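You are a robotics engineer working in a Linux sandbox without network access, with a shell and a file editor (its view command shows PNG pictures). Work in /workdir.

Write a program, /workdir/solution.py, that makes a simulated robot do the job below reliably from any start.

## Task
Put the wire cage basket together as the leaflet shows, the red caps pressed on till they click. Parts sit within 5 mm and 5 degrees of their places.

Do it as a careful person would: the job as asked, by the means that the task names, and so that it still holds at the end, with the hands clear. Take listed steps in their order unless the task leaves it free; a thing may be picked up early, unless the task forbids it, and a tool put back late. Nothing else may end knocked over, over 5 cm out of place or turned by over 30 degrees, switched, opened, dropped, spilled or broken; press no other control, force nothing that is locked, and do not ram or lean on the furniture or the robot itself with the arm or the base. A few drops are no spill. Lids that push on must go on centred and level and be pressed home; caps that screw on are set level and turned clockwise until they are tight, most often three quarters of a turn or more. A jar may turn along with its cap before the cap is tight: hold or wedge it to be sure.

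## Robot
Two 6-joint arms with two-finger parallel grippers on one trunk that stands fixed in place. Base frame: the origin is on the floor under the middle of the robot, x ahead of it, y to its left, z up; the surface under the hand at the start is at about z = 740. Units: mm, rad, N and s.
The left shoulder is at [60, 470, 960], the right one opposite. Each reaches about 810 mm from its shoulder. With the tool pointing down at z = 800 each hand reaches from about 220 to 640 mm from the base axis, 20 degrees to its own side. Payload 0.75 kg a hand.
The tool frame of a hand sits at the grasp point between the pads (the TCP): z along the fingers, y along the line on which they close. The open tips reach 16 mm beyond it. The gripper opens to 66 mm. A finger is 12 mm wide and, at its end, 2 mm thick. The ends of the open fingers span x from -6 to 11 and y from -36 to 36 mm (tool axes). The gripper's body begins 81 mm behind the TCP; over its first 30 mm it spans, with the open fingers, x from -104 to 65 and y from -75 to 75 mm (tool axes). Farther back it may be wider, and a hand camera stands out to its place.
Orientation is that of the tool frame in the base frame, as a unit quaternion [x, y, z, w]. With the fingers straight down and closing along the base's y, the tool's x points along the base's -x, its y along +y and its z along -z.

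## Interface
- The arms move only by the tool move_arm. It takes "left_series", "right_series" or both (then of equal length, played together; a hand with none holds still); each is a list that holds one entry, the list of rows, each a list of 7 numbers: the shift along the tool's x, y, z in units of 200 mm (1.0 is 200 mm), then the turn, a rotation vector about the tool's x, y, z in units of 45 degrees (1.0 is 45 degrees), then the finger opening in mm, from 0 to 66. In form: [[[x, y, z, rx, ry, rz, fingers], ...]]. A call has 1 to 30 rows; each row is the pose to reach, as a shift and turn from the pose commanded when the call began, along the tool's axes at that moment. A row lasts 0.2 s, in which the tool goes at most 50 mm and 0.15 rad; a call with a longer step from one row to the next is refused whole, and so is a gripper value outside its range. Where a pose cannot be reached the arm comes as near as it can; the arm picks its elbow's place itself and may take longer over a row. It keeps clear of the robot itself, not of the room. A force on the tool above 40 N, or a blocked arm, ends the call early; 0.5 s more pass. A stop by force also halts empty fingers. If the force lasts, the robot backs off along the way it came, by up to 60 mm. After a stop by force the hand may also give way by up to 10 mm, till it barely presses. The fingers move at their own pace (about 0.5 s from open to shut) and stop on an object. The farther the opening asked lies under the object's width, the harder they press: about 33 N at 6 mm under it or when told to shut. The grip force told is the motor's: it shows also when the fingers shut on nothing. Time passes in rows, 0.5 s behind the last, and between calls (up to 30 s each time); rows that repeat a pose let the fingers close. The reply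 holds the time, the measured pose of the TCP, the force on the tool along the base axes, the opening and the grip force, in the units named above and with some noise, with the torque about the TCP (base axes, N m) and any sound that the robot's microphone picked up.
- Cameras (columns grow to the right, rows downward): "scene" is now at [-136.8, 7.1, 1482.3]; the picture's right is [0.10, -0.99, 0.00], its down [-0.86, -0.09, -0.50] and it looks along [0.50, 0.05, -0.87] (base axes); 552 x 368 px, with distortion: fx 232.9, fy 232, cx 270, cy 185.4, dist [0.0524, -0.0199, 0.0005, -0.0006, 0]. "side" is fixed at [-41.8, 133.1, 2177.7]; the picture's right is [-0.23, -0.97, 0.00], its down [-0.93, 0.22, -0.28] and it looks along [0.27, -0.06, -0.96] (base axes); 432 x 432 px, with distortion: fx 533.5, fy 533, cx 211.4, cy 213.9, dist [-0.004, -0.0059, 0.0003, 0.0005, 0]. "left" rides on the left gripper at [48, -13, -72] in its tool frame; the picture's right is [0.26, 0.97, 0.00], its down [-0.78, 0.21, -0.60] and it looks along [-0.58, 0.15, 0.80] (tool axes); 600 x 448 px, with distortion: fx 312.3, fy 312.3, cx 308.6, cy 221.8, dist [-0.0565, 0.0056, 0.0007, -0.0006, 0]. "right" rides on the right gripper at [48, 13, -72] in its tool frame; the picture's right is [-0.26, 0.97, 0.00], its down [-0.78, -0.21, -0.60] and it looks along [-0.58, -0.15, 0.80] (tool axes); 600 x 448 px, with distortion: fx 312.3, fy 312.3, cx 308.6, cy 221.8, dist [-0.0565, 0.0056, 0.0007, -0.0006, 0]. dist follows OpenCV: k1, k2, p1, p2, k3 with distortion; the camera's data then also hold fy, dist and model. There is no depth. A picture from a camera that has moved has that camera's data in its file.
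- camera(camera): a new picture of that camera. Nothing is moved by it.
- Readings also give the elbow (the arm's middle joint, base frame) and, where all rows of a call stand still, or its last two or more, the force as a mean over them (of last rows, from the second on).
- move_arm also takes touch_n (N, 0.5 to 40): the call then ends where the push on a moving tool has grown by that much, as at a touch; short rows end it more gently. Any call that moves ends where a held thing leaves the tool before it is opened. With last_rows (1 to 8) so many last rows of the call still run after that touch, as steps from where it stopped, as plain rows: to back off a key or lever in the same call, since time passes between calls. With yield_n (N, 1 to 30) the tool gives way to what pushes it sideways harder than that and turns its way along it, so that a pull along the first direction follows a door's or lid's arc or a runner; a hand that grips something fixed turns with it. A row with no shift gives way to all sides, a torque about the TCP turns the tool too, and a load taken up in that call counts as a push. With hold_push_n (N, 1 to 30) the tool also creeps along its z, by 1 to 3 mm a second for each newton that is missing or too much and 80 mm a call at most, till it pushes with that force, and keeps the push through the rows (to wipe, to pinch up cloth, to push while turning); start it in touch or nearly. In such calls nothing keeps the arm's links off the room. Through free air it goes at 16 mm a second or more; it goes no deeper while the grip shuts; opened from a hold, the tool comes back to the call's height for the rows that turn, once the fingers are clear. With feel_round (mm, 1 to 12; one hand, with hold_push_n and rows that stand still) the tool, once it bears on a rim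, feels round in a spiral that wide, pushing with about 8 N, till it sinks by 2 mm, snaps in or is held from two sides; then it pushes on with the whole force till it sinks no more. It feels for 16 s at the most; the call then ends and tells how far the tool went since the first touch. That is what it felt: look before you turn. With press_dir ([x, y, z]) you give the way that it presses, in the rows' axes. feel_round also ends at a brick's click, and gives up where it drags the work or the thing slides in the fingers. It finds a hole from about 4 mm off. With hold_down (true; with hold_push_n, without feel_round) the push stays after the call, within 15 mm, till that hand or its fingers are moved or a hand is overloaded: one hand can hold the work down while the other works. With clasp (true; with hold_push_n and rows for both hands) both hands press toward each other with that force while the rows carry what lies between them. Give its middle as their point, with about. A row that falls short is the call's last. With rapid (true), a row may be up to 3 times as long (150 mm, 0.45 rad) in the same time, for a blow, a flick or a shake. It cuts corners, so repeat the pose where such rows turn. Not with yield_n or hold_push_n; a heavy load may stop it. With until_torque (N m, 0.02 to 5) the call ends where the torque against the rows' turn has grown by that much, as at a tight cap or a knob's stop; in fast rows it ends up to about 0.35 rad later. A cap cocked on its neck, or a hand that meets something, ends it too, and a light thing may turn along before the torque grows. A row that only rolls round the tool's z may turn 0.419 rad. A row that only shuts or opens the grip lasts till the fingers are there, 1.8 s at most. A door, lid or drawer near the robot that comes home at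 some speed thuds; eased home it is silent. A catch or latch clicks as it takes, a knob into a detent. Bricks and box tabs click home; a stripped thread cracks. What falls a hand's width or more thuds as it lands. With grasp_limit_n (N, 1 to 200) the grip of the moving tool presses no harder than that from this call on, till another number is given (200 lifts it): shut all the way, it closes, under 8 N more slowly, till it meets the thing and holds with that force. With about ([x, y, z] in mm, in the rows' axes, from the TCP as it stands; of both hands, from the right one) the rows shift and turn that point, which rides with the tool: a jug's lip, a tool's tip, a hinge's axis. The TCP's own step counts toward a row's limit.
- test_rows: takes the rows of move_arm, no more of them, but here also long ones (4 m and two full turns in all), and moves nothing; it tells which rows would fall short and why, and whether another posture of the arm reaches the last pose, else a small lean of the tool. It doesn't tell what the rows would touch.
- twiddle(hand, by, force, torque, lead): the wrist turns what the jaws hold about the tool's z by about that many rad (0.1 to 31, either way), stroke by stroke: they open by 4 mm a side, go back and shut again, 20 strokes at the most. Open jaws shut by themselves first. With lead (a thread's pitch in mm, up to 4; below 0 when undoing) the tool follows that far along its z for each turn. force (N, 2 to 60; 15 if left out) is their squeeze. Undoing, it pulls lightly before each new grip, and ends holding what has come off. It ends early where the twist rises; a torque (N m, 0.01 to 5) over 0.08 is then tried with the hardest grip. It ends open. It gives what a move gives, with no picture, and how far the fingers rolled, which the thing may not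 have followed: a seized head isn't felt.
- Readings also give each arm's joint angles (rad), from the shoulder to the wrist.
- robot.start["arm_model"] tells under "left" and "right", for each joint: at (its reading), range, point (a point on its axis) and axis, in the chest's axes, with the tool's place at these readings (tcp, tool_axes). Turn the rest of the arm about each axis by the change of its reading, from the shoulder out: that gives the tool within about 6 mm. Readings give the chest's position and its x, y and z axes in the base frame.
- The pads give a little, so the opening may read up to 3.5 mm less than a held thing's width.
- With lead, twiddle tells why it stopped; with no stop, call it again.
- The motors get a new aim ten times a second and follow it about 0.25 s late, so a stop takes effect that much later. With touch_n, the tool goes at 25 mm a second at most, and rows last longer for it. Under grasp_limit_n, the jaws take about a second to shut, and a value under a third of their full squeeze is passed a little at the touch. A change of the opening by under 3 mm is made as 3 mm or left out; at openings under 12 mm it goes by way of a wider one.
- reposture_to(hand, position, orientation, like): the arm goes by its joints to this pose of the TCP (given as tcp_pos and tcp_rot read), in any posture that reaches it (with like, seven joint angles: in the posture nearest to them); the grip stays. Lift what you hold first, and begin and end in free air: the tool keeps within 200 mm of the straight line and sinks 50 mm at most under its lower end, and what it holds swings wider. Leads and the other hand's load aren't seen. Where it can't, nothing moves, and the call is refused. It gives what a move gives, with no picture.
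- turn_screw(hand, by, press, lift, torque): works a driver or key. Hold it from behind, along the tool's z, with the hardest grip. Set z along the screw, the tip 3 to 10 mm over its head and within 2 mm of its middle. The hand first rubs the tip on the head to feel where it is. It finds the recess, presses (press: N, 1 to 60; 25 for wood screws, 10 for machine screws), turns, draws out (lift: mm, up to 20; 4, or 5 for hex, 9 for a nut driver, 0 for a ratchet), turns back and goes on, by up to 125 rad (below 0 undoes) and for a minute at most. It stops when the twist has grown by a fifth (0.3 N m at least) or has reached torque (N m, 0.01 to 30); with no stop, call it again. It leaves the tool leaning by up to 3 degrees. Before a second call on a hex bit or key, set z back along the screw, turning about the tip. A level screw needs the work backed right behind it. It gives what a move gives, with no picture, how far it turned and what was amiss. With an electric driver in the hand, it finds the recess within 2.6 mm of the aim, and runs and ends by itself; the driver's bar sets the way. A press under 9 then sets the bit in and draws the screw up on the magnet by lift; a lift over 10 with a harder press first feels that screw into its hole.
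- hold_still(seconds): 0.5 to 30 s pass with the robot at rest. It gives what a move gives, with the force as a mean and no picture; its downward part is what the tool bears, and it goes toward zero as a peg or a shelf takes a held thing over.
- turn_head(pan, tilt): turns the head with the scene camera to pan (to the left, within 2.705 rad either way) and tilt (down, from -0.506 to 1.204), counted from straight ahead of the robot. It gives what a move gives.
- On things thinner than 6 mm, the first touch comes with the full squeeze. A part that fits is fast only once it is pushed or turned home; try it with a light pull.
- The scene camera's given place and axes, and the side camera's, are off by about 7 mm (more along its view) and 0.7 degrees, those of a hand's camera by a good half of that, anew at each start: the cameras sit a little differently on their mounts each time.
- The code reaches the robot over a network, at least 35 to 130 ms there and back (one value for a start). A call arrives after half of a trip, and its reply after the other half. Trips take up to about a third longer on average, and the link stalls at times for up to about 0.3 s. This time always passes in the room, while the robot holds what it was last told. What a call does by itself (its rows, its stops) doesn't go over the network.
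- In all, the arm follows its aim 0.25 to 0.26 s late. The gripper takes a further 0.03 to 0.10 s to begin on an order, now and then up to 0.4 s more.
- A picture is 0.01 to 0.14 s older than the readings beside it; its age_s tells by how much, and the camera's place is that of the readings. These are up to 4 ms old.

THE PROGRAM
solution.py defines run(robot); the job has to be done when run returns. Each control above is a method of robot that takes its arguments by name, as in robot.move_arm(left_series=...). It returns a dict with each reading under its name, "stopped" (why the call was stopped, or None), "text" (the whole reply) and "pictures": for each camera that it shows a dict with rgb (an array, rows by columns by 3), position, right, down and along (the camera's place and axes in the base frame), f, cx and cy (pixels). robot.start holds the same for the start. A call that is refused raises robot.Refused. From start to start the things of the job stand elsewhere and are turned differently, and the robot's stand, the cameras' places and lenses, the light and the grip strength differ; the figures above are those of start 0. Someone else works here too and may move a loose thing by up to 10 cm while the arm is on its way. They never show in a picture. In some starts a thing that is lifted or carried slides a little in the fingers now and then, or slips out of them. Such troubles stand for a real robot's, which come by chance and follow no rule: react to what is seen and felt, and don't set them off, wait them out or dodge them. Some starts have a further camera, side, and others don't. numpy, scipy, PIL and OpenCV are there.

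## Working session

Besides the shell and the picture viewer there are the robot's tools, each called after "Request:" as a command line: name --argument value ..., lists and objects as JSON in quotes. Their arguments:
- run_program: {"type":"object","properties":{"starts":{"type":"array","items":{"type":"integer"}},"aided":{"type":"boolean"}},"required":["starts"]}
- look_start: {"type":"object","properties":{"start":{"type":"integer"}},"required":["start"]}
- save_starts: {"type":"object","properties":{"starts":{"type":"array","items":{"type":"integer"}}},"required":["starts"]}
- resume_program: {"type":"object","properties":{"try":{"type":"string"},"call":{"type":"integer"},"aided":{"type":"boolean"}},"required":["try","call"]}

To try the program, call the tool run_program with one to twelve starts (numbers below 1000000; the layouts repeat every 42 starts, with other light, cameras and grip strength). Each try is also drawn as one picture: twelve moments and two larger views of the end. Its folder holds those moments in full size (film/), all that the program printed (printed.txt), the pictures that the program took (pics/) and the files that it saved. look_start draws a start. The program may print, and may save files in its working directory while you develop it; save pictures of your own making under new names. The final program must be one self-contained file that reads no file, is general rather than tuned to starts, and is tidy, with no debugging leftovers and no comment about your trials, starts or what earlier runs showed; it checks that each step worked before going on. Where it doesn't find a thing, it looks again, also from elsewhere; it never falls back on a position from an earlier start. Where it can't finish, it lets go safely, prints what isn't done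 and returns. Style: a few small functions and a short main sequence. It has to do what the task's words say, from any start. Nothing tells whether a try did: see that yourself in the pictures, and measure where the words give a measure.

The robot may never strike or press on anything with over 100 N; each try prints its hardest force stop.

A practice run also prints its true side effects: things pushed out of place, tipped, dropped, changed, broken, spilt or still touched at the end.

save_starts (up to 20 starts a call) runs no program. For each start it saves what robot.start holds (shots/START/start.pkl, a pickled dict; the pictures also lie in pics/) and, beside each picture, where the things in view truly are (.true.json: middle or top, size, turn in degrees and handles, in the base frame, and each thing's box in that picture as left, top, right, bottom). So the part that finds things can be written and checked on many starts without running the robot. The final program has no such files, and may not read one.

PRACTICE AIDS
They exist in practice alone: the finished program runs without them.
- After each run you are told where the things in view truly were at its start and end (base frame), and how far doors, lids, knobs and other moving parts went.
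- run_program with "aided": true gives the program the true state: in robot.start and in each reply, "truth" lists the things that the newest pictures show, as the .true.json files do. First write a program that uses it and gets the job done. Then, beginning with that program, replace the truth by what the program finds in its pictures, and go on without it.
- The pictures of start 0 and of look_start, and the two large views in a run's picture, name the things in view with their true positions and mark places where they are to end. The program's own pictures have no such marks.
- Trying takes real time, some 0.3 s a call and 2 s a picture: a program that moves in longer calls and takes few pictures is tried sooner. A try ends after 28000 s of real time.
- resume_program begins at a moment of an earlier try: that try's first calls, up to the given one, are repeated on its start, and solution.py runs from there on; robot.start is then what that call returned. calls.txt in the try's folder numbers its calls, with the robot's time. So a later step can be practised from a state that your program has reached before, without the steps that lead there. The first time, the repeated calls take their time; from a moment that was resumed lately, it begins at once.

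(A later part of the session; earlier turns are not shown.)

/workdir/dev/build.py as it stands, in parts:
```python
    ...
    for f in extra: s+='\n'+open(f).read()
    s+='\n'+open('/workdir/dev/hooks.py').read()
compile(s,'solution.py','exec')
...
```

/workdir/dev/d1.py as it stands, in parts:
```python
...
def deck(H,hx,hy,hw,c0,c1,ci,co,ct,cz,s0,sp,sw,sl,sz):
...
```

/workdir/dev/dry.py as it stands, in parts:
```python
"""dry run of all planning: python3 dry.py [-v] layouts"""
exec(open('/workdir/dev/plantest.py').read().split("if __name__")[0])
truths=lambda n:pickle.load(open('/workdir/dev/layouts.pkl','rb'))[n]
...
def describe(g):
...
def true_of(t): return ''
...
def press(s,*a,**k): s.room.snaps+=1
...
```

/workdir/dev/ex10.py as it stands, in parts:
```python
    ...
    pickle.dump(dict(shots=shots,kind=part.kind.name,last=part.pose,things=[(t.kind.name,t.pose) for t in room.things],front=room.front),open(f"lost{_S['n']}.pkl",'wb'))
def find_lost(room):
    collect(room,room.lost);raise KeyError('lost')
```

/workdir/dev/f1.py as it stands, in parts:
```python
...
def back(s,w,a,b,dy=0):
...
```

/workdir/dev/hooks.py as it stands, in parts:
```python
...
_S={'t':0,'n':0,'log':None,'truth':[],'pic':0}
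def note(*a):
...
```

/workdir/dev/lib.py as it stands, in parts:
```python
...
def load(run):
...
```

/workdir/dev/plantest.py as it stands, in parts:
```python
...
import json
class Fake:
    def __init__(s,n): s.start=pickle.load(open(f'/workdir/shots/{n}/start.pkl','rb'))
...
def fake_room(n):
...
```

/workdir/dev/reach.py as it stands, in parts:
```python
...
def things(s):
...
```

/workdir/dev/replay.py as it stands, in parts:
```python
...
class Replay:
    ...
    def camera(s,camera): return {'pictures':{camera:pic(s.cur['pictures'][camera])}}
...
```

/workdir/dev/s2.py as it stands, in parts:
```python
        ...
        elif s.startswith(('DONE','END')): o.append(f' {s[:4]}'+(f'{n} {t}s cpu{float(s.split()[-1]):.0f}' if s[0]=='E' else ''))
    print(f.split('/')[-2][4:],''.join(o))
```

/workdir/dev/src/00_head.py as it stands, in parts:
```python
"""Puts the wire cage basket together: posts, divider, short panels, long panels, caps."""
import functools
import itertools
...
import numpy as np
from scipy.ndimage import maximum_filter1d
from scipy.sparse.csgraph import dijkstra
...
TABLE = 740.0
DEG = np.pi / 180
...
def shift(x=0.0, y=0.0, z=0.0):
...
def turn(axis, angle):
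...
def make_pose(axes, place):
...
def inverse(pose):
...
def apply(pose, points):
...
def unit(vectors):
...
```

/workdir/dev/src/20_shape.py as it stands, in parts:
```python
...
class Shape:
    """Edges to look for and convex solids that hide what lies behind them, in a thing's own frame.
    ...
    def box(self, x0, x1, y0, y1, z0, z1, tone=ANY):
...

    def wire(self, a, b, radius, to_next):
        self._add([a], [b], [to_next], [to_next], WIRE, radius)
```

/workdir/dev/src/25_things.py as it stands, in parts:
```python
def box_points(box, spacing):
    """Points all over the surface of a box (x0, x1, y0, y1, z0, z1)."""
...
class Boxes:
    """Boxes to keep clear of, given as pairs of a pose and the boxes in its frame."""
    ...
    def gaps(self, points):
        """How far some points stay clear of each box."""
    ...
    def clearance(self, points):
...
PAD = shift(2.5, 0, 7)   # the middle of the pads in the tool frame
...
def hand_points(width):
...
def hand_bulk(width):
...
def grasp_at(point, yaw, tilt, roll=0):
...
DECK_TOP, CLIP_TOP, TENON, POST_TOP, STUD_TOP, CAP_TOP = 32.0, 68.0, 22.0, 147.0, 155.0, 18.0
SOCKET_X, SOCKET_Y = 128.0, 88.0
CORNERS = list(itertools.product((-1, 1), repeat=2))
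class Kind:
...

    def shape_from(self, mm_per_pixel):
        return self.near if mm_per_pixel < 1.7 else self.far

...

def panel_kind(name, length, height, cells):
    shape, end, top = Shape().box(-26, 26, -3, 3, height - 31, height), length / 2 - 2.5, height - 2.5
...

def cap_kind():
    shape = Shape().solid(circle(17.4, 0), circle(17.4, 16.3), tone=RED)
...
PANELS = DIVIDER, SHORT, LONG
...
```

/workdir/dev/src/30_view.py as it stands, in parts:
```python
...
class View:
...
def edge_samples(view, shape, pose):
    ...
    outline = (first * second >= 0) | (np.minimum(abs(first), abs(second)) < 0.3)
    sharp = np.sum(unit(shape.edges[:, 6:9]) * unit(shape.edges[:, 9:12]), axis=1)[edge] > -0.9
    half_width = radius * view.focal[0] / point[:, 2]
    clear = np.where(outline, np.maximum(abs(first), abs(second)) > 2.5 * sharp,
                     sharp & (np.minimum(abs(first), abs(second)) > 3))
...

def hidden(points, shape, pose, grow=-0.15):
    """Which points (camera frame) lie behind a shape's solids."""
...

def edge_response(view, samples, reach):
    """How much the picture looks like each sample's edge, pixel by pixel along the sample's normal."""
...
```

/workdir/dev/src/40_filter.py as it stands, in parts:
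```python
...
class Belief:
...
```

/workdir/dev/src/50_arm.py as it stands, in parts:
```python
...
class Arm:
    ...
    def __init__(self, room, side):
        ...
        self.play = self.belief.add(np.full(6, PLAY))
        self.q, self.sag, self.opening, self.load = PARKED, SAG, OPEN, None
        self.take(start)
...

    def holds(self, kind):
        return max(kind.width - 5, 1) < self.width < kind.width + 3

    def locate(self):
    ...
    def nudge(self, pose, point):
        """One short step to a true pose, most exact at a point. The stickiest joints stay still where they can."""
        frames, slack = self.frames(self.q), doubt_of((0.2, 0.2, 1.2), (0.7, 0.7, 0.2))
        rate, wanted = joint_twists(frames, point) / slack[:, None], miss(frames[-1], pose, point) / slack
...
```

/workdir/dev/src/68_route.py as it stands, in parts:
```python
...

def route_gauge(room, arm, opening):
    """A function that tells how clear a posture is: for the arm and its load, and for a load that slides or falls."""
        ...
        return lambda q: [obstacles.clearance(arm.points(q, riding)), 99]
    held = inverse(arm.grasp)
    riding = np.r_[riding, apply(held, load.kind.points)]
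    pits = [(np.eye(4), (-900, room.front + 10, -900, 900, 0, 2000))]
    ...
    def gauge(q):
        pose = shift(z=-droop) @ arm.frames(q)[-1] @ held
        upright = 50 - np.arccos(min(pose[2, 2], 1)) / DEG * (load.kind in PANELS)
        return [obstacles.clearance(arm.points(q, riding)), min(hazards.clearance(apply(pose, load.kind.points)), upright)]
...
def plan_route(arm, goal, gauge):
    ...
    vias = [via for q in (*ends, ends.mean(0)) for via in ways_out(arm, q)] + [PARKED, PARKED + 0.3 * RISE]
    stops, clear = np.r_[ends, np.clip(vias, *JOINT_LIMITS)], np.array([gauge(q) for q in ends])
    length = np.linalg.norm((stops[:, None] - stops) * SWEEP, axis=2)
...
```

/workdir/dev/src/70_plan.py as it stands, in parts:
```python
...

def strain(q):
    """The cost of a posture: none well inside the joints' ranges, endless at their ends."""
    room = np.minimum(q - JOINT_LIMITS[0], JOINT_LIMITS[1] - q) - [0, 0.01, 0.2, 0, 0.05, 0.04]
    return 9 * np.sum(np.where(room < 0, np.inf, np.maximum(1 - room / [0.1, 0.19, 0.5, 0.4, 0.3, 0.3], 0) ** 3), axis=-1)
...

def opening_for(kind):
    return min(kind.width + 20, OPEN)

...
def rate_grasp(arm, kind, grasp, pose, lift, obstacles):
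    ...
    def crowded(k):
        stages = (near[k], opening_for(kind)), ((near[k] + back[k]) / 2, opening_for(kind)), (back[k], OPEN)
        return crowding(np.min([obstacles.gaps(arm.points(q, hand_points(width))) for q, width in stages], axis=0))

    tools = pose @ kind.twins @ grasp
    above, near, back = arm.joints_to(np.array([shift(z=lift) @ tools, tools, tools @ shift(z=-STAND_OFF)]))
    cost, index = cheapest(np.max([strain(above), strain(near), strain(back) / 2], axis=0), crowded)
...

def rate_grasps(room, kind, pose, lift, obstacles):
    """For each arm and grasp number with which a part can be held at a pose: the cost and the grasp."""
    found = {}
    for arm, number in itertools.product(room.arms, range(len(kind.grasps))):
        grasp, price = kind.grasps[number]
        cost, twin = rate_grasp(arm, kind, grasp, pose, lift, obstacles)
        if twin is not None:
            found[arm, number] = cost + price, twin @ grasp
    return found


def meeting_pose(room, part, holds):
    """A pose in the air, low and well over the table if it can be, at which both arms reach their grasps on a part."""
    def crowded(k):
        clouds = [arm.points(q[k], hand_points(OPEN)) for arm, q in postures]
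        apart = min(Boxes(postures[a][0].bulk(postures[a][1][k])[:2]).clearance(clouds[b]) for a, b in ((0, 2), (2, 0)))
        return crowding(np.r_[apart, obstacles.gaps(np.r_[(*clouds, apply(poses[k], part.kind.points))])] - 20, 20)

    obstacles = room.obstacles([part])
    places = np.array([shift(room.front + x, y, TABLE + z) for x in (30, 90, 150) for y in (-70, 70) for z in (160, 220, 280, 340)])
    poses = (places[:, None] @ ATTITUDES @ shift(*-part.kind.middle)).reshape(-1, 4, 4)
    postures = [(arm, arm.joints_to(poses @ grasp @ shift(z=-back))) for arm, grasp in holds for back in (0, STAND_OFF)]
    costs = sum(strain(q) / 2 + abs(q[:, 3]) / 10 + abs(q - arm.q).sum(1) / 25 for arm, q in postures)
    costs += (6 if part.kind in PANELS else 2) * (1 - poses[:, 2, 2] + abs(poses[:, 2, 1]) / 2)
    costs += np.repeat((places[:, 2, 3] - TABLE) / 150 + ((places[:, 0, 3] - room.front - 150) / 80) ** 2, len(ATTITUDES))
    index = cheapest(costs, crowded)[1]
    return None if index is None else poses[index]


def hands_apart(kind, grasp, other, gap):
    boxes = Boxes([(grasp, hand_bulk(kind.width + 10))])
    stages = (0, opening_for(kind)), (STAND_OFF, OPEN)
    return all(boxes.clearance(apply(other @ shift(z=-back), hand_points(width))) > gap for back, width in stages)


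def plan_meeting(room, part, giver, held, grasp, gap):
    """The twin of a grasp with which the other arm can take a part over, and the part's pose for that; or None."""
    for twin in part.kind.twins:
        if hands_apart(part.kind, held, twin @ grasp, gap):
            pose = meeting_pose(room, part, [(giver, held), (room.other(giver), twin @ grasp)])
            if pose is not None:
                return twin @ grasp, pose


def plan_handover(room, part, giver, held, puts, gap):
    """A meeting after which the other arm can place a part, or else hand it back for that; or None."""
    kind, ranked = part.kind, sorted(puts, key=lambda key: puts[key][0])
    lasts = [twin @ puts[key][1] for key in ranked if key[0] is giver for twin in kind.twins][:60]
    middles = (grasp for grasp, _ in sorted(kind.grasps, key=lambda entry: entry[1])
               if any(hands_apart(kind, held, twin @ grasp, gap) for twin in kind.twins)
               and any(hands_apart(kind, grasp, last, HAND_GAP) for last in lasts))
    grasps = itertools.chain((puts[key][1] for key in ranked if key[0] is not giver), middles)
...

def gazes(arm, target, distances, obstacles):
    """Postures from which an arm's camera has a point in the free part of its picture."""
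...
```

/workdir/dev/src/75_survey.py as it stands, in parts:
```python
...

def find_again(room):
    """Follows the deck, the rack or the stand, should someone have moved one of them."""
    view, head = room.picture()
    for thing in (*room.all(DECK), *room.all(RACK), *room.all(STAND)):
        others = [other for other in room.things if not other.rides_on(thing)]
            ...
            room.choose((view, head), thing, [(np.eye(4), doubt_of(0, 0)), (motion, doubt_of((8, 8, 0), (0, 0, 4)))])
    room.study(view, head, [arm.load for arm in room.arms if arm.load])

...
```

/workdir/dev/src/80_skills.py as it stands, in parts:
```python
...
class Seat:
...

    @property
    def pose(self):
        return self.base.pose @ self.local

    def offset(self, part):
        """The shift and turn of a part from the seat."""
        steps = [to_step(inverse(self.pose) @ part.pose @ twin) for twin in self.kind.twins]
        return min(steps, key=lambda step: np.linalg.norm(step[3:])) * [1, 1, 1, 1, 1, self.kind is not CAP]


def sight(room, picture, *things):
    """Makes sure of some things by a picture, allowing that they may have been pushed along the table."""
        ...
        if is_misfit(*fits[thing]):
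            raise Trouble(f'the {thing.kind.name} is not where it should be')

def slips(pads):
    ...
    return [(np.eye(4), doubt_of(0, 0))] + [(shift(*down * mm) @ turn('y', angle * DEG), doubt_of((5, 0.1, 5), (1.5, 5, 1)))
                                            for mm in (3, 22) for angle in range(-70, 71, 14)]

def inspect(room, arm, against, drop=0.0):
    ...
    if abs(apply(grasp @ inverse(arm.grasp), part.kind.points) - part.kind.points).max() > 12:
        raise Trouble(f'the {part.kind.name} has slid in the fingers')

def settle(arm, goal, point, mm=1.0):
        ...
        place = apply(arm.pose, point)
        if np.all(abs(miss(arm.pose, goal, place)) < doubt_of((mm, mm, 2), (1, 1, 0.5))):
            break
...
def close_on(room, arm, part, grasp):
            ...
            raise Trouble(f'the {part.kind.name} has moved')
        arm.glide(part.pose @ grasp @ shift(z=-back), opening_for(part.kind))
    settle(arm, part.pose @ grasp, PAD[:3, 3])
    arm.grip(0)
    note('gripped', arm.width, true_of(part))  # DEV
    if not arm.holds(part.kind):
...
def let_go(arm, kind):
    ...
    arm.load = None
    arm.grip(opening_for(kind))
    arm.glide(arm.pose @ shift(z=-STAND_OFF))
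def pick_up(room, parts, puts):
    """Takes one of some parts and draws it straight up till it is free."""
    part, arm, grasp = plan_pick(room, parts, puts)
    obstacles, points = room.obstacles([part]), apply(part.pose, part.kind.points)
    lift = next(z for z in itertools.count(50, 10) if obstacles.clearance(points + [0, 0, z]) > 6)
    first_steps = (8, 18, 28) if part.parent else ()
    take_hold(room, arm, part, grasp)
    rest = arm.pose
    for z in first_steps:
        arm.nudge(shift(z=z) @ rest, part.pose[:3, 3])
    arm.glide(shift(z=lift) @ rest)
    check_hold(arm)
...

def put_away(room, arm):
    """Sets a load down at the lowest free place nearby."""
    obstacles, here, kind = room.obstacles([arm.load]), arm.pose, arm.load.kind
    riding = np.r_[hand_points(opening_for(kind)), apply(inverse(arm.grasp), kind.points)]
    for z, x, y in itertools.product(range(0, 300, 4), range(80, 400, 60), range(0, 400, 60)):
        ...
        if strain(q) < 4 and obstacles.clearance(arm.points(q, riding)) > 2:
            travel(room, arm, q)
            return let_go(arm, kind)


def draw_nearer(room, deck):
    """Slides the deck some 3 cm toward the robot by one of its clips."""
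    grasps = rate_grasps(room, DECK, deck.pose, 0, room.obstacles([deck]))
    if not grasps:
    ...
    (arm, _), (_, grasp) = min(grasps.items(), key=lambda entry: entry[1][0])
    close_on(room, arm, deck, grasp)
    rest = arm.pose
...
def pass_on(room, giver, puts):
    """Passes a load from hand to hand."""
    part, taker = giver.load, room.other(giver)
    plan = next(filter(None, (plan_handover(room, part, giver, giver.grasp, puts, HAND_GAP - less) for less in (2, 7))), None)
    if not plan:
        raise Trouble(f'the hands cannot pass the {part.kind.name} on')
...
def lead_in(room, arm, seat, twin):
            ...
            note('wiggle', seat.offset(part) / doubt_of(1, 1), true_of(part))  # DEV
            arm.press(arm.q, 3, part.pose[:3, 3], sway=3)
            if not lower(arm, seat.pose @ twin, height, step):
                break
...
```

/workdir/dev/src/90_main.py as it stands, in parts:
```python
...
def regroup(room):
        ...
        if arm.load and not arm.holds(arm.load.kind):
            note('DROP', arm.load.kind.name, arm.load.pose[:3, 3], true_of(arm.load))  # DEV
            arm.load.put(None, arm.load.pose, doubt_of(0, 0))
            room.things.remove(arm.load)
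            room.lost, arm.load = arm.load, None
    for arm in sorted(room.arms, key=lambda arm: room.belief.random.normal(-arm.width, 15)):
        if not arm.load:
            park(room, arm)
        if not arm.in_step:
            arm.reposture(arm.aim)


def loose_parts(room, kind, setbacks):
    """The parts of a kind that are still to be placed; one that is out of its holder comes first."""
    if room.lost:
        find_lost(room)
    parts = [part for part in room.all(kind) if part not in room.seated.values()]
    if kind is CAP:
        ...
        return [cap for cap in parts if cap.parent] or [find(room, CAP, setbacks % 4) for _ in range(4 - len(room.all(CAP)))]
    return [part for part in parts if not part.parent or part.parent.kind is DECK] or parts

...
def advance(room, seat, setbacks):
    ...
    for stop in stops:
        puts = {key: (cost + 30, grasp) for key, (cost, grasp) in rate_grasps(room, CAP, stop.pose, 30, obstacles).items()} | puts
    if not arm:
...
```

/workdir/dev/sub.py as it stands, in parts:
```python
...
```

```bash
cd /workdir/dev; export OMP_NUM_THREADS=1 OPENBLAS_NUM_THREADS=1; cp -r src old/src017
cat > src/78_hunt.py <<'EOF'


# ---------------------------------------------------------------- finding a part that has fallen or swung

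WAYS = 12   # directions of edges that are told apart
FLIPS = np.array([np.eye(4)] + [turn(axis, np.pi) for axis in 'xyz'])


def way_of(dx, dy):
    return np.rint(np.arctan2(dy, dx) * (WAYS / np.pi)).astype(int) % WAYS


class Clue:
    """The edges in a picture that no known thing accounts for, made ready for trying many poses of a part."""

    def __init__(self, room, view, camera, part):
        others, self.eye = [thing for thing in room.things if thing is not part], camera.pose
        self.view, self.marks = view, part.kind.marks
        rays = np.dstack([(np.dstack(np.meshgrid(*map(np.arange, view.size))) - view.centre) / view.focal, np.ones(view.size[::-1])])
        shade = 30 * colour_maps(view, self.eye)['red'] if part.kind is CAP else view.image.mean(2) / view.grain
        shade = cv2.remap(shade, np.float32(view.project(rays)), None, cv2.INTER_LINEAR, borderMode=cv2.BORDER_REPLICATE)
        dx, dy = cv2.Sobel(shade, -1, 1, 0), cv2.Sobel(shade, -1, 0, 1)
        edges = (cv2.Canny(np.int16(dx), np.int16(dy), 12, 24, L2gradient=True) > 0) & (way_of(dy, -dx) == np.arange(WAYS)[:, None, None])
        samples, known = room.belief.visible(view, camera, others, room.screens(camera.parent)), np.zeros_like(edges)
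        known[(way_of(*(samples['normal'][:, ::-1] * [1, -1]).T), *self.pixels(*(samples['point'][:, :2] / samples['point'][:, 2:]).T))] = True
        edges &= ~maximum_filter(known, (3, 7, 7), mode='wrap')
        self.away = np.array([cv2.distanceTransform(np.uint8(~layer), cv2.DIST_L2, 3) for layer in maximum_filter(edges, (3, 1, 1), mode='wrap')])
        coarse = 2000 * rays[2::4, 2::4]
        depth = 2000 * np.min([free_share(coarse.reshape(-1, 3), shape, inverse(self.eye) @ pose, grow)
                               for shape, pose, grow in room.screens(camera.parent, others, -2)], axis=0)
        self.depth = np.pad(cv2.resize(depth.reshape(coarse.shape[:2]), view.size - 8, interpolation=cv2.INTER_NEAREST), 4)

    def focus(self, blur):
        """Sets how many pixels off a mark may lie. Where edges are dense, a hit counts for less."""
        hit = np.exp(-0.5 * (self.away / blur) ** 2)
        self.worth = hit - 0.15 - 0.5 * np.array([cv2.blur(layer, (41, 41)) for layer in hit])

    def pixels(self, x, y):
        view = self.view
        return [(value * float(view.focal[k]) + float(view.centre[k] + 0.5)).clip(0, view.size[k] - 1).astype(int) for k, value in ((1, y), (0, x))]

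    def rate(self, poses):
        (x, y, z), (dx, dy, dz) = (np.moveaxis(np.float32(inverse(self.eye) @ poses)[:, :3] @ marks, 1, 0) for marks in self.marks)
        x, y = x / z.clip(1), y / z.clip(1)
        row, column = self.pixels(x, y)
        return np.mean(self.worth[way_of(dx - x * dz, dy - y * dz), row, column] * (z < self.depth[row, column]), axis=1)


def jolts(random, count, mm, degrees):
    """Random motions, from a tenth of a size up to all of it."""
    steps = random.normal(size=(count, 6)) * doubt_of(mm, degrees) * 0.1 ** random.random((count, 1))
    motions = np.tile(np.eye(4), (count, 1, 1))
    motions[:, :3, :3], motions[:, :3, 3] = Rotation.from_rotvec(steps[:, 3:]).as_matrix(), steps[:, :3]
    return motions


def fallen_poses(random, kind, place, spread, count=15000):
    """Random poses in which a part may have come to rest near a place: flat or leaning, on the table or on something."""
    yaw, side, end = random.uniform(0, 4, (3, count)) * np.pi / 2
    level = random.random(count) < 0.5
    poses = turn('z', yaw) @ turn('x', side - level * (side % (np.pi / 2))) @ turn('y', end - end % (np.pi / 2)) @ shift(*-kind.middle)
    poses[:, :2, 3] += place[:2] + jolts(random, count, spread, 0)[:, :2, 3]
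    poses[:, 2, 3] = TABLE + random.choice([0, 0, 12, 32, 50], count) - np.min(poses[:, 2, :3] @ kind.points.T, axis=1)
    return poses


def best_poses(random, part, clues, poses):
    """Improves many guesses at a part's pose by random changes, keeping ever fewer. Gives them with the best first."""
    def rate(poses):
        amiss = TABLE - np.min(poses[:, 2, :3] @ corners.T + poses[:, 2, 3:], axis=1)
        if part.parent and not part.parent.kind:
            pads = np.einsum('nij,ni->nj', poses[:, :3, :3], part.parent.pose[:3, 3] - poses[:, :3, 3])
            amiss = np.max(abs(pads - kind.middle) - np.ptp(corners, axis=0) / 2, axis=1)
        return np.mean([clue.rate(poses) for clue in clues], axis=0) - (amiss - 4).clip(0) / 100

    kind = part.kind
    middle, corners = shift(*kind.middle), box_points(kind.bulk[0], 999)
    for blur, keep in ((7, 1500), (6, 500), (5, 250), (4, 120), (3, 60), (2, 30), (1.5, 10)):
        for clue in clues:
            clue.focus(blur)
        poses = poses[np.argsort(-np.concatenate([rate(some) for some in np.array_split(poses, 10)]))[:keep]]
        for _ in range(6):
            count = 1500 // keep * keep
            motions = jolts(random, count, 3 * blur, 3 * blur)
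            leaps = random.random(count) < 0.25
            motions[leaps] = (FLIPS[random.integers(0, 4, count)] @ jolts(random, count, np.ptp(corners, axis=0) / 3, 0))[leaps]
            tries = np.r_[[poses], poses @ middle @ motions.reshape(-1, keep, 4, 4) @ inverse(middle)]
            poses = tries[rate(tries.reshape(-1, 4, 4)).reshape(-1, keep).argmax(0), np.arange(keep)]
    note('hunt', np.sort(-rate(poses))[[0, 2, 9]] * -100, [int(100 * clue.rate(poses[[rate(poses).argmax()]])[0]) for clue in clues])  # DEV
    return poses[np.argsort(-rate(poses))]


def look_round(room, part, target, distances, clues):
    """Adds clues from the free hands' cameras, each looking at a point from a new side. Yields the pictures."""
    def merit(q):
        eye = arm.frames(q)[-1] @ arm.camera.local
        around = apply(inverse(eye), target + box_points((-30, 30, -30, 30, 0, 0), 20))
        blocked = np.mean(np.any([hidden(around, shape, inverse(eye) @ pose) for shape, pose, _ in screens], axis=0))
        ray = unit(eye[:3, 3] - target)
        return min(np.linalg.norm(ray - unit(clue.eye[:3, 3] - target)) for clue in clues) + ray[2] / 3 - blocked - around[0, 2] / 700

    free = sorted((arm for arm in room.arms if not arm.load), key=lambda arm: -np.linalg.norm(arm.shoulder - target))
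    for arm, count in zip(free[::-1], (2, 1)):
        screens = room.screens(arm, [thing for thing in room.things if thing is not part])
        keep_out = [(shift(*target), (-110, 110, -110, 110, -110, 90))] + room.other(arm).bulk()
        postures = list(gazes(arm, target, distances, room.obstacles(more=keep_out)))
        for _ in range(min(count, len(postures))):
            travel(room, arm, max(postures, key=merit), OPEN)
            picture = room.picture(arm)
            room.study(*picture, [part])
            dump('clue', (room, *picture, part))  # DEV
            clues.append(Clue(room, *picture, part))
            yield picture
        park(room, arm)
EOF
cat > /tmp/e.py <<'EOF'
from sub import *
sub('00_head.py',"import maximum_filter1d","import maximum_filter, maximum_filter1d")
swap('30_view.py',"def hidden(","def edge_response",'''def free_share(points, shape, pose, grow):
    """The share of the way from the camera to each point (camera frame) that is free of a shape's solids."""
    result = np.ones(len(points))
    eye, rays = inverse(pose)[:3, 3], points @ pose[:3, :3]
    directions = unit(rays)
    for planes, middle, radius in shape.solids:
        offset = middle - eye
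        near = np.flatnonzero(offset @ offset - np.maximum(directions @ offset, 0) ** 2 < (radius + 2 * abs(grow)) ** 2)
        if len(near):
            rate = rays[near] @ planes[:, :3].T + 1e-9
            meet = -(planes[:, :3] @ eye + planes[:, 3] - grow) / rate
            enter, leave = np.where(rate < 0, meet, 0).max(1), np.where(rate > 0, meet, 1).min(1)
            result[near] = np.minimum(result[near], np.where(enter < leave, enter, 1))
    return result


def hidden(points, shape, pose, grow=-0.15):
    return free_share(points, shape, pose, grow) < 1


''')
sub('20_shape.py',"    def wire(self","""    @property
    def sharp(self):
        return np.sum(unit(self.edges[:, 6:9]) * unit(self.edges[:, 9:12]), axis=1) > -0.9

    def marks(self, spacing=28):
        \"\"\"Points along the sharp edges, and the edges' directions there, as columns of four numbers.\"\"\"
        pairs = [(np.r_[point, 1], np.r_[unit(b - a), 0]) for a, b in self.edges[self.sharp, :6].reshape(-1, 2, 3)
                 for point in np.linspace(a, b, 2 * int(np.ceil(np.linalg.norm(b - a) / spacing)) + 1)[1::2]]
        return np.float32(pairs).transpose(1, 2, 0)

    def wire(self""")
sub('30_view.py',"    sharp = np.sum(unit(shape.edges[:, 6:9]) * unit(shape.edges[:, 9:12]), axis=1)[edge] > -0.9\n    half_width = radius * view.focal[0] / point[:, 2]\n",
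"    sharp, half_width = shape.sharp[edge], radius * view.focal[0] / point[:, 2]\n")
sub('78_hunt.py',"part.kind.marks","part.kind.far.marks()")
open('hooks.py','a').write('''
def dump(name,obj):
    names={id(v):k for k,v in globals().items() if isinstance(v,Kind) or isinstance(v,type) and k[0]!='_' and k not in('Rotation','ConvexHull')}
    class P(pickle.Pickler):
        def persistent_id(s,o):
            if isinstance(o,_Tap) or isinstance(o,type) and o.__name__=='Refused': return 'TABLE'
            return names.get(id(o))
    P(open(f"{name}{_S['n']:04}.pkl",'wb')).dump((obj,_S['truth']))
''')
open('lib.py','a').write('''
def undump(f):
    class U(pickle.Unpickler):
        def persistent_load(s,k): return globals()[k]
    return U(open(f,'rb')).load()
def dump(*a): pass
''')
EOF
PYTHONPATH=. python3 /tmp/e.py
```

```text
(no output)
```

```bash
cd /workdir/dev; export OMP_NUM_THREADS=1 OPENBLAS_NUM_THREADS=1
cat > /tmp/e.py <<'EOF'
from sub import *
sub('78_hunt.py',"            yield picture\n","")
sub('78_hunt.py'," Yields the pictures.","")
sub('78_hunt.py',"""    free = sorted((arm for arm in room.arms if not arm.load), key=lambda arm: -np.linalg.norm(arm.shoulder - target))
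    for arm, count in zip(free[::-1], (2, 1)):""","""    free = sorted((arm for arm in room.arms if not arm.load), key=lambda arm: np.linalg.norm(arm.shoulder - target))
    for arm, count in zip(free, (2, 1)):""")
open('src/78_hunt.py','a').write('''

def find_lost(room):
    """Finds the part that is not where it was thought to be: from afar first, then from nearer."""
    part, random = room.lost, room.belief.random
    holder, clues = part.parent.pose, [Clue(room, *room.picture(), part)]
    dump('clue', (room, clues[0].view, room.head, part))  # DEV
    poses = np.array([shift(z=z) @ part.pose for z in range(0, 170, 3)])
    for distances, spread in (((400, 480, 560), 250), ((280, 340, 420, 500), 100)):
        target = apply(part.pose, part.kind.middle)
        look_round(room, part, target, distances, clues)
        guesses = fallen_poses(random, part.kind, target, spread) if part.parent.kind else holder @ jolts(random, 9000, 20, 90) @ part.on_parent
        poses = best_poses(random, part, clues, np.r_[poses, guesses])
        part.put(part.parent, inverse(part.parent.pose) @ poses[0], doubt_of(2.5, 2.5))
        note('FOUND', part.kind.name, part.pose[2, :3], true_of(part))  # DEV
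    room.lost = None
''')
# holds with postures
swap('70_plan.py',"def rate_grasps","def meeting_pose",'''def rate_grasps(room, kind, pose, lift, obstacles):
    """The ways to hold a part at a pose, by arm and grasp number."""
    holds = {}
    for arm, (number, (grasp, price)) in itertools.product(room.arms, enumerate(kind.grasps)):
        cost, twin = rate_grasp(arm, kind, grasp, pose, lift, obstacles)
        if twin is not None:
            holds[arm, number] = Hold(arm, twin @ grasp, arm.joints_to(pose @ twin @ grasp), cost + price)
    return holds


def by_cost(holds):
    return sorted(holds.values(), key=lambda hold: hold.cost)


''')
sub('70_plan.py',"\n\ndef strain(q)","Hold = collections.namedtuple('Hold', 'arm grasp q cost')\n\n\ndef strain(q)")
sub('00_head.py',"import functools","import collections\nimport functools")
swap('70_plan.py',"def meeting_pose","def gazes",'''def meeting_pose(room, part, holds):
    """A pose in the air at which both arms reach their grasps on a part: if it can be, low and well over the table,
    upright, and near the postures that the arms come from and go on to."""
    def crowded(k):
        clouds = [hold.arm.points(q[k], hand_points(OPEN)) for hold, q in postures]
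        apart = [Boxes(postures[a][0].arm.bulk(postures[a][1][k])[:2]).clearance(clouds[b]) for a, b in ((0, 2), (2, 0))]
        return crowding(np.r_[apart, obstacles.gaps(np.r_[(*clouds, apply(poses[k], part.kind.points))])] - 20, 20)

    obstacles = room.obstacles([part])
    places = np.array([shift(room.front + x, y, TABLE + z) for x in (30, 90, 150) for y in (-70, 70) for z in (160, 220, 280, 340)])
    poses = (places[:, None] @ ATTITUDES @ shift(*-part.kind.middle)).reshape(-1, 4, 4)
    postures = [(hold, hold.arm.joints_to(poses @ hold.grasp @ shift(z=-back))) for hold in holds for back in (0, STAND_OFF)]
    costs = sum(strain(q) / 2 + abs(q[:, 3]) / 10 + abs(q - hold.q).sum(1) / 12 for hold, q in postures)
    costs += (15 if part.kind in PANELS else 2) * (1 - poses[:, 2, 2] + abs(poses[:, 2, 1]) / 4)
    costs += np.repeat((places[:, 2, 3] - TABLE) / 150 + ((places[:, 0, 3] - room.front - 150) / 80) ** 2, len(ATTITUDES))
    index = cheapest(costs, crowded)[1]
    return None if index is None else poses[index]


def hands_apart(kind, grasp, other, gap):
    boxes = Boxes([(grasp, hand_bulk(kind.width + 10))])
    stages = (0, opening_for(kind)), (STAND_OFF, OPEN)
    return all(boxes.clearance(apply(other @ shift(z=-back), hand_points(width))) > gap for back, width in stages)


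def plan_meeting(room, part, given, taken, gap):
    """The twin of the taker's grasp with which a part can be handed over, and the part's pose for that; or None."""
    for grasp in part.kind.twins @ taken.grasp:
        if hands_apart(part.kind, given.grasp, grasp, gap):
            pose = meeting_pose(room, part, [given, taken._replace(grasp=grasp)])
            if pose is not None:
                return grasp, pose


def plan_handover(room, part, given, puts, gap):
    """A meeting after which the other arm can place a part, or else hand it back for that; or None."""
    kind, taker = part.kind, room.other(given.arm)
    lasts = [twin @ put.grasp for put in by_cost(puts) if put.arm is given.arm for twin in kind.twins][:60]
    middles = (Hold(taker, grasp, PARKED, price) for grasp, price in sorted(kind.grasps, key=lambda entry: entry[1])
               if any(hands_apart(kind, given.grasp, twin @ grasp, gap) for twin in kind.twins)
               and any(hands_apart(kind, grasp, last, HAND_GAP) for last in lasts))
    holds = itertools.chain((put for put in by_cost(puts) if put.arm is taker), middles)
    return next(filter(None, (plan_meeting(room, part, given, taken, gap) for taken in holds)), None)


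def plan_pick(room, parts, puts):
    """Which of some parts to pick up and how, given the holds that can put it in place."""
    picks = [(part, key, pick) for part in parts
             for key, pick in rate_grasps(room, part.kind, part.pose, 50, room.obstacles([part])).items()]
    plans = []
    for (part, key, pick), (put_key, put) in itertools.product(picks, puts.items()):
        if key == put_key:
            plans.append((pick.cost + put.cost - part.kind.grasps[key[1]][1], part, pick, None))
        elif put.arm is not pick.arm and part.kind is not CAP:
            plans.append((pick.cost + put.cost + 5, part, pick, put))
    for rank, (cost, part, pick, taken) in enumerate(sorted(plans, key=lambda plan: plan[0])):
        if not taken or rank < 5000 and plan_meeting(room, part, pick, taken, HAND_GAP):
            note('plan', part.kind.name, cost, pick.arm.side, describe(pick.grasp), bool(taken))  # DEV
            return part, pick
    for part, _, pick in sorted(picks, key=lambda entry: entry[2].cost)[:60]:
        if plan_handover(room, part, pick, puts, HAND_GAP - 2):
            note('plan', part.kind.name, 100 + pick.cost, pick.arm.side, describe(pick.grasp))  # DEV
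            return part, pick
    dump('noplan', (room, parts, puts))  # DEV
    raise Trouble(f'the hands cannot bring a {parts[0].kind.name} to its place')


''')
sub('80_skills.py',"    part, arm, grasp = plan_pick(room, parts, puts)\n","    part, (arm, grasp, *_) = plan_pick(room, parts, puts)\n")
sub('80_skills.py',"    first_steps = (8, 18, 28) if part.parent else ()\n","")
sub('80_skills.py',"""    for z in first_steps:
        arm.nudge(shift(z=z) @ rest, part.pose[:3, 3])
""","""    for z in () if part.kind is CAP else (8, 18, 28):
        arm.nudge(shift(z=z) @ rest, part.pose[:3, 3])
        if not arm.holds(part.kind):
            arm.grip(OPEN)   # it has slid to the fingertips, or out: it sinks back into its holder
            check_hold(arm)
""")
swap('80_skills.py',"    grasps = rate_grasps(room, DECK","    close_on(room, arm, deck",'''    holds = by_cost(rate_grasps(room, DECK, deck.pose, 0, room.obstacles([deck])))
    if not holds:
        raise Trouble('the deck is out of reach')
    arm, grasp, *_ = holds[0]
''')
swap('80_skills.py',"    part, taker = giver.load","    if not plan",'''    part, taker, given = giver.load, room.other(giver), Hold(giver, giver.grasp, giver.q, 0)
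    plan = plan_handover(room, part, given, puts, HAND_GAP - 2) or plan_handover(room, part, given, puts, HAND_GAP - 7)
''')
sub('90_main.py',"puts = {key: (cost + 30, grasp) for key, (cost, grasp) in rate_grasps(room, CAP, stop.pose, 30, obstacles).items()} | puts",
 "holds = rate_grasps(room, CAP, stop.pose, 30, obstacles)\n        puts = {key: hold._replace(cost=hold.cost + 30) for key, hold in holds.items()} | puts")
# upright vias
sub('68_route.py',"def route_gauge",'''def righted(arm, q):
    """A posture like a given one, but with the load upright."""
    tool = arm.frames(q)[-1]
    swing = Rotation.align_vectors([[0, 0, 1]], [tool[:3, :3] @ arm.grasp[2, :3]])[0].as_matrix()
    return arm.joints_to(make_pose(swing @ tool[:3, :3], tool[:3, 3]))


def route_gauge''')
sub('68_route.py',"    stops, clear =","""    if arm.load and arm.load.kind in PANELS:
        vias += [righted(arm, q + rise * RISE) for q in np.linspace(*ends, 6)[1:-1] for rise in (0.1, 0.35)]
    stops, clear =""")
sub('68_route.py',"""    swing = Rotation.align_vectors([[0, 0, 1]], [tool[:3, :3] @ arm.grasp[2, :3]])[0].as_matrix()
""","""    up = tool[:3, :3] @ arm.grasp[2, :3]
    swing = Rotation.from_rotvec(unit(np.cross(up, (0, 0, 1))) * np.arccos(min(up[2], 1))).as_matrix()
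""")
# lean
sub('50_arm.py',"    def holds(self","""    @property
    def lean(self):
        \"\"\"By how many degrees the tool may lean from where it should be.\"\"\"
        return 2.5 if self.load and self.load.kind is CAP else 0.7

    def holds(self""")
sub('50_arm.py',"(0.7, 0.7, 0.2))","(self.lean, self.lean, 0.2))")
sub('80_skills.py',"(1, 1, 0.5))):","(1.4 * arm.lean, 1.4 * arm.lean, 0.5))):")
sub('80_skills.py',"""            arm.press(arm.q, 3, part.pose[:3, 3], sway=3)
""","""            arm.sag = SAG
            settle(arm, seat.pose @ twin @ shift(z=seat.offset(part)[2] + 2.5) @ arm.grasp, inverse(arm.grasp)[:3, 3], 0.7)
            arm.press(arm.q, 5, part.pose[:3, 3], sway=4)
""")
sub('80_skills.py',"""            raise Trouble(f'the {thing.kind.name} is not where it should be')""","""            room.lost = thing.parent and thing
            raise Trouble(f'the {thing.kind.name} is not where it should be')""")
sub('80_skills.py',"range(-70, 71, 14)","range(-28, 29, 14)")
sub('80_skills.py',"""        raise Trouble(f'the {part.kind.name} has slid in""","""        room.lost = part if part.kind in PANELS else None
        raise Trouble(f'the {part.kind.name} has slid in""")
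swap('90_main.py',"            arm.load.put(None","    for arm in sorted",'''            part, deck = arm.load, room.all(DECK)[0]
            if arm.opening < 1 < arm.width:
                bring_low(room, arm)
            fallen = shift(z=TABLE - apply(part.pose, part.kind.points)[:, 2].min()) @ part.pose
            part.put(deck, inverse(deck.pose) @ fallen, doubt_of(0, 0))
            room.lost = part
            let_go(arm, part.kind)
''')
sub('90_main.py',"""            note('DROP'""","""            if not arm.in_step:
                arm.reposture(arm.aim)
            note('DROP'""")
sub('90_main.py',"    if room.lost:\n        find_lost(room)\n","")
sub('90_main.py',"                find_again(room)\n","                find_again(room)\n            if room.lost:\n                find_lost(room)\n")
sub('90_main.py',"if not part.parent or part.parent.kind is DECK]","if part.parent.kind is DECK]")
sub('90_main.py',"                put_away(room, arm)\n","                bring_low(room, arm)\n                let_go(arm, arm.load.kind)\n")
sub('80_skills.py','''def put_away(room, arm):
    """Sets a load down at the lowest free place nearby."""''','''def bring_low(room, arm):
    """Brings a load down to the lowest free place over the table, where it can be let go."""''')
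sub('80_skills.py',"            travel(room, arm, q)\n            return let_go(arm, kind)\n","            return travel(room, arm, q)\n")
sub('75_survey.py',"[arm.load for arm in room.arms if arm.load])","[*filter(None, (room.lost, *(arm.load for arm in room.arms)))])")
EOF
PYTHONPATH=. python3 /tmp/e.py; grep -n "left the tool\|halt" ../runs/016_start14/log.txt | head -3
(python3 dry.py 33 > /tmp/d1.txt 2>&1 &  python3 dry.py 17 > /tmp/d2.txt 2>&1; wait); cat /tmp/d1.txt /tmp/d2.txt
```

```text
132:[256 444s] !! move_arm ['stopped in row 4 (left hand): the held thing left the tool; the commanded pose is now the measured one']
133:[256 444s] TROUBLE the left arm was stopped: stopped in row 4 (left hand): the held thing left the tool; the commanded pose is now the measured one
33  p8H p0(t6) p0 p0(t7) d4w s4 s7H l10H l4w c9 c10 c7 c10 | 706s cpu39
17  p7^ p8^H p1 p9H d0 s12w s0 l7w l4w c9 c8 c10 c9 | 662s cpu31
```

```bash
cd /workdir/dev; export OMP_NUM_THREADS=1 OPENBLAS_NUM_THREADS=1
cat > /tmp/e.py <<'EOF'
from sub import *
import re
sub('25_things.py',"    def shape_from(",'''    def width_at(self, grasp):
        """How wide it is between the pads: a panel's plate can also be taken from edge to edge."""
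        by_edges = self in PANELS and abs(grasp[2, 1]) > 0.9 and abs(self.bulk[0, 2, 1] - PLATE / 2 - grasp[2, 3]) < 7
        return PLATE if by_edges else self.width

    def up_at(self, grasp):
        """Which of its axes should point up in a grasp: a panel should hang from the edge that is held."""
        out = ((grasp @ PAD)[:3, 3] - self.middle) / np.ptp(self.bulk[0], axis=1) * [1, 0, 1]
        return np.sign(out) * (abs(out) == abs(out).max()) if self in PANELS else np.eye(3)[2]

    def shape_from(''')
sub('25_things.py',"SOCKET_X, SOCKET_Y = 128.0, 88.0","SOCKET_X, SOCKET_Y, PLATE = 128.0, 88.0, 31.0")
swap('25_things.py',"def panel_kind","def cap_kind",'''def panel_grasps(length, height, cell_middles):
    """By the plate's faces; by the top wire; and, for a fallen panel, by the plate's edges or the other outer wires."""
    end, top, centre = length / 2 - 2.5, height - 2.5, min(cell_middles, key=abs)
    grasps = [(grasp_at((0, 0, height - 14), 0, tilt), (tilt / 45) ** 2) for tilt in range(-64, 65, 8)]
    grasps += [(grasp_at((18 * side, 0, height - 12), 0, -side * tilt), 0.5 + (tilt / 45) ** 2)
               for side in (-1, 1) for tilt in range(-24, 81, 8)]
    for x, roll in itertools.product(cell_middles, range(-72, 73, 12)):
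        lever = abs(x) * np.cos(roll * DEG) * length * height / 30000   # how hard its weight twists it between the pads
        price = 2 + (lever / 27) ** 4 + (roll / 50) ** 2
        grasps += [(grasp_at((x - 8 * np.sin(tilt * DEG), 0, top), 0, tilt, roll), price + (tilt / 40) ** 2)
                   for tilt in range(-36, 37, 12) if 40 < abs(x) < 70 and lever < 41]
    for yaw in (0, 180):
        grasps += [(grasp_at((centre, 0, height - PLATE / 2), yaw, tilt, roll) @ shift(z=-11 - abs(tilt) / 10), 22 + abs(tilt) / 5)
                   for roll in (-90, 90) for tilt in (-30, -15, 0, 15, 30)]
        for quarters, x, z in ((1, end, height / 2), (2, centre, 2.5), (3, -end, height / 2)):
            grasps += [(shift(x, 0, z) @ turn('y', quarters * np.pi / 2) @ grasp_at((0, 0, 0), yaw, 0, roll), 20 + abs(roll) / 30)
                       for roll in range(-75, 76, 25) if not yaw]
    return grasps


def panel_kind(name, length, height, cells):
    shape, end = Shape().box(-26, 26, -3, 3, height - PLATE, height), length / 2 - 2.5
    for k, x in enumerate(np.linspace(-end, end, cells + 1)):
        shape.wire((x, 0, 9), (x, 0, height - 9), 1.5 if k % cells else 2.5, (30, 0, 0))
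    for k, z in enumerate(np.linspace(2.5, height - 2.5, 4)):
        shape.wire((6 - end, 0, z), (end - 6, 0, z), 1.5 if k % 3 else 2.5, (0, 0, 40 if k < 3 else 200))
    grasps = panel_grasps(length, height, np.linspace(-end, end, 2 * cells + 1)[1::2])
    return Kind(name, shape, (-length / 2, length / 2, -3, 3, 0, height), None, 6, 2, grasps)


''')
swap('25_things.py',"    for yaw in (0, 180):","    return grasps",'''    grasps += [(grasp_at((centre, 0, height - PLATE / 2), 0, tilt, roll) @ shift(z=-11 - abs(tilt) / 10), 22 + abs(tilt) / 5)
               for roll in (-90, 90) for tilt in range(-30, 31, 15)]
    grasps += [(shift(x, 0, z) @ turn('y', angle * DEG) @ grasp_at((0, 0, 0), 0, tilt, roll), 20 + np.hypot(tilt, roll) / 30)
               for angle, x, z in ((90, end, height / 2), (180, centre, 2.5), (270, -end, height / 2))
               for roll in range(-75, 76, 25) for tilt in (-20, 0, 20)]
''')
sub('50_arm.py','''    def holds(self, kind):
        return max(kind.width - 5, 1) < self.width < kind.width + 3
''','''    @property
    def holds(self):
        """Whether the fingers are as far apart as the thing that they last closed on is wide."""
        return max(self.span - 5, 1) < self.width < self.span + 3
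''')
sub('50_arm.py',"self.q, self.sag, self.opening, self.load = PARKED, SAG, OPEN, None","self.q, self.sag, self.opening, self.span, self.load = PARKED, SAG, OPEN, 0.0, None")
sub('70_plan.py',"def opening_for(kind):\n    return min(kind.width + 20, OPEN)","def opening_for(kind, grasp):\n    return kind.width_at(grasp) + 20")
sub('70_plan.py',"        stages = (near[k], opening_for(kind)), ((near[k] + back[k]) / 2, opening_for(kind)), (back[k], OPEN)\n","        stages = (near[k], opening), ((near[k] + back[k]) / 2, opening), (back[k], OPEN)\n")
sub('70_plan.py',"    tools = pose @ kind.twins @ grasp\n","    tools, opening = pose @ kind.twins @ grasp, opening_for(kind, grasp)\n")
sub('70_plan.py',"hand_bulk(kind.width + 10))])\n    stages = (0, opening_for(kind))","hand_bulk(kind.width_at(grasp) + 10))])\n    stages = (0, opening_for(kind, other))")
sub('70_plan.py',"(1 - poses[:, 2, 2] + abs(poses[:, 2, 1]) / 4)","(1 - poses[:, 2, :3] @ part.kind.up_at(holds[0].grasp) + abs(poses[:, 2, 1]) / 4)")
sub('68_route.py',"up = tool[:3, :3] @ arm.grasp[2, :3]","up = (tool @ inverse(arm.grasp))[:3, :3] @ arm.load.kind.up_at(arm.grasp)")
sub('68_route.py',"    held = inverse(arm.grasp)\n","    held, up = inverse(arm.grasp), load.kind.up_at(arm.grasp)\n")
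sub('68_route.py',"np.arccos(min(pose[2, 2], 1))","np.arccos(np.clip(pose[2, :3] @ up, -1, 1))")
sub('68_route.py',"np.arccos(min(up[2], 1))","np.arccos(up[2].clip(-1, 1))")
sub('80_skills.py',"opening_for(part.kind))","opening_for(part.kind, grasp))")
sub('80_skills.py',"    arm.grip(0)\n","    arm.span = part.kind.width_at(grasp)\n    if arm.span == PLATE:   # so thin an edge is caught only with the fingertips right down\n        arm.glide(part.pose @ grasp @ shift(z=6))\n    arm.grip(0)\n")
sub('80_skills.py',"arm.grip(opening_for(kind))","arm.grip(arm.span + 20)")
sub('80_skills.py',"hand_points(opening_for(kind))","hand_points(arm.span + 20)")
for f in ('src/80_skills.py','src/90_main.py'):
    s=open(f).read();s=re.sub(r'arm\.holds\([a-z.]+\)','arm.holds',s);s=re.sub(r'let_go\((\w+), [\w.]+\)',r'let_go(\1)',s);open(f,'w').write(s)
sub('78_hunt.py',"np.ptp(corners, axis=0) / 2, axis=1)","np.ptp(corners, axis=0) / 2, axis=1) - 2")
open('ex11.py','w').write('''
_R=np.random.default_rng();_D={'due':False}
_send=Arm.send
def _dropping(arm,aims,opening=None):
    if _D['due'] and arm.load and len(aims)>8:
        _D['due']=False;k=int(_R.uniform(1,len(aims)-3))
        _send(arm,aims[:k],opening);note('FORCED',arm.load.pose[:3,3]);arm.grip(50);arm.grip(0);raise Trouble('forced drop')
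    return _send(arm,aims,opening)
Arm.send=_dropping
STEPS_A_PART=10
def run(robot):
    room=Room(robot);deck=get_ready(room)
    def do(seat):
        _D['due']=_R.random()<0.55
        try: fill(room,seat)
        except room.troubles as trouble:
            note('TROUBLE GAVE UP',trouble);load=[a.load for a in room.arms if a.load];give_up(room,trouble);room.lost=None
            if seat.kind is POST: raise
            for p in load: room.things.remove(p)
            for p in room.all(seat.kind):
                if p.parent is deck and p not in room.seated.values(): room.seated[seat]=p
    for seat in frame_seats(deck): do(seat)
    for seat in cap_seats(room.all(POST)): do(seat)
    note('DONE')
''')
sub('s2.py',"'LOST')","'FOUND','hunt')")
sub('s2.py',"    print(f.split","    o=[a for a,b in zip(o,['']+o) if not(a[0]=='[' and b[:1]=='[' and a.split(' ',1)[1]==b.split(' ',1)[1])]\n    print(f.split")
sub('s2.py',"[:60]","[:80]")
EOF
PYTHONPATH=. python3 /tmp/e.py; python3 dry.py 33; python3 build.py dev ex11.py
cat > /tmp/q.py <<'EOF'
exec(open('/workdir/dev/plantest.py').read().split("if __name__")[0])
room=fake_room(6);v=View(room.robot.start['pictures']['scene']);room.head.local=v.told
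for kind in (POST,LONG,CAP):
    t=time.time();p=room.all(kind)[0];p.put(room.all(DECK)[0],inverse(room.all(DECK)[0].pose)@p.pose,doubt_of(0,0));c=Clue(room,v,room.head,p);print(time.time()-t)
    P=best_poses(room.belief.random,p,[c],fallen_poses(room.belief.random,kind,p.pose[:3,3],250));print(time.time()-t)
EOF
python3 /tmp/q.py
```

```text
33  p8H p0(t6) p0 p0(t7) d4w s4 s7H l10H l4w c9 c10 c7 c10 | 706s cpu39
1893 linesTraceback (most recent call last):
  File "/tmp/q.py", line 2, in <module>
    room=fake_room(6);v=View(room.robot.start['pictures']['scene']);room.head.local=v.told
  File "<string>", line 12, in fake_room
  File "/workdir/dev/src/60_room.py", line 13, in __init__
    self.robot, self.belief, self.troubles = robot, Belief(), (Trouble, robot.Refused)
                                                                        ^^^^^^^^^^^^^
AttributeError: 'Fake' object has no attribute 'Refused'
```

```bash
cd /workdir/dev; export OMP_NUM_THREADS=1 OPENBLAS_NUM_THREADS=1; sed -i 's/^class Fake:/class Fake:\n    Refused=OSError/' plantest.py; python3 /tmp/q.py
```

```text
Traceback (most recent call last):
  File "/tmp/q.py", line 4, in <module>
    t=time.time();p=room.all(kind)[0];p.put(room.all(DECK)[0],inverse(room.all(DECK)[0].pose)@p.pose,doubt_of(0,0));c=Clue(room,v,room.head,p);print(time.time()-t)
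                    ~~~~~~~~~~~~~~^^^
IndexError: list index out of range
```

```bash
cd /workdir/dev; export OMP_NUM_THREADS=1 OPENBLAS_NUM_THREADS=1; sed -i 's/fake_room(6)/fake_room(0)/' /tmp/q.py; python3 /tmp/q.py
```

```text
0.09735774993896484
hunt [58.7 54.2 52.2] [58]
0.3848440647125244
0.07598567008972168
hunt [68.  63.5 55.5] [68]
0.477280855178833
0.0791926383972168
hunt [80.5 80.1 79. ] [80]
0.33562159538269043
```

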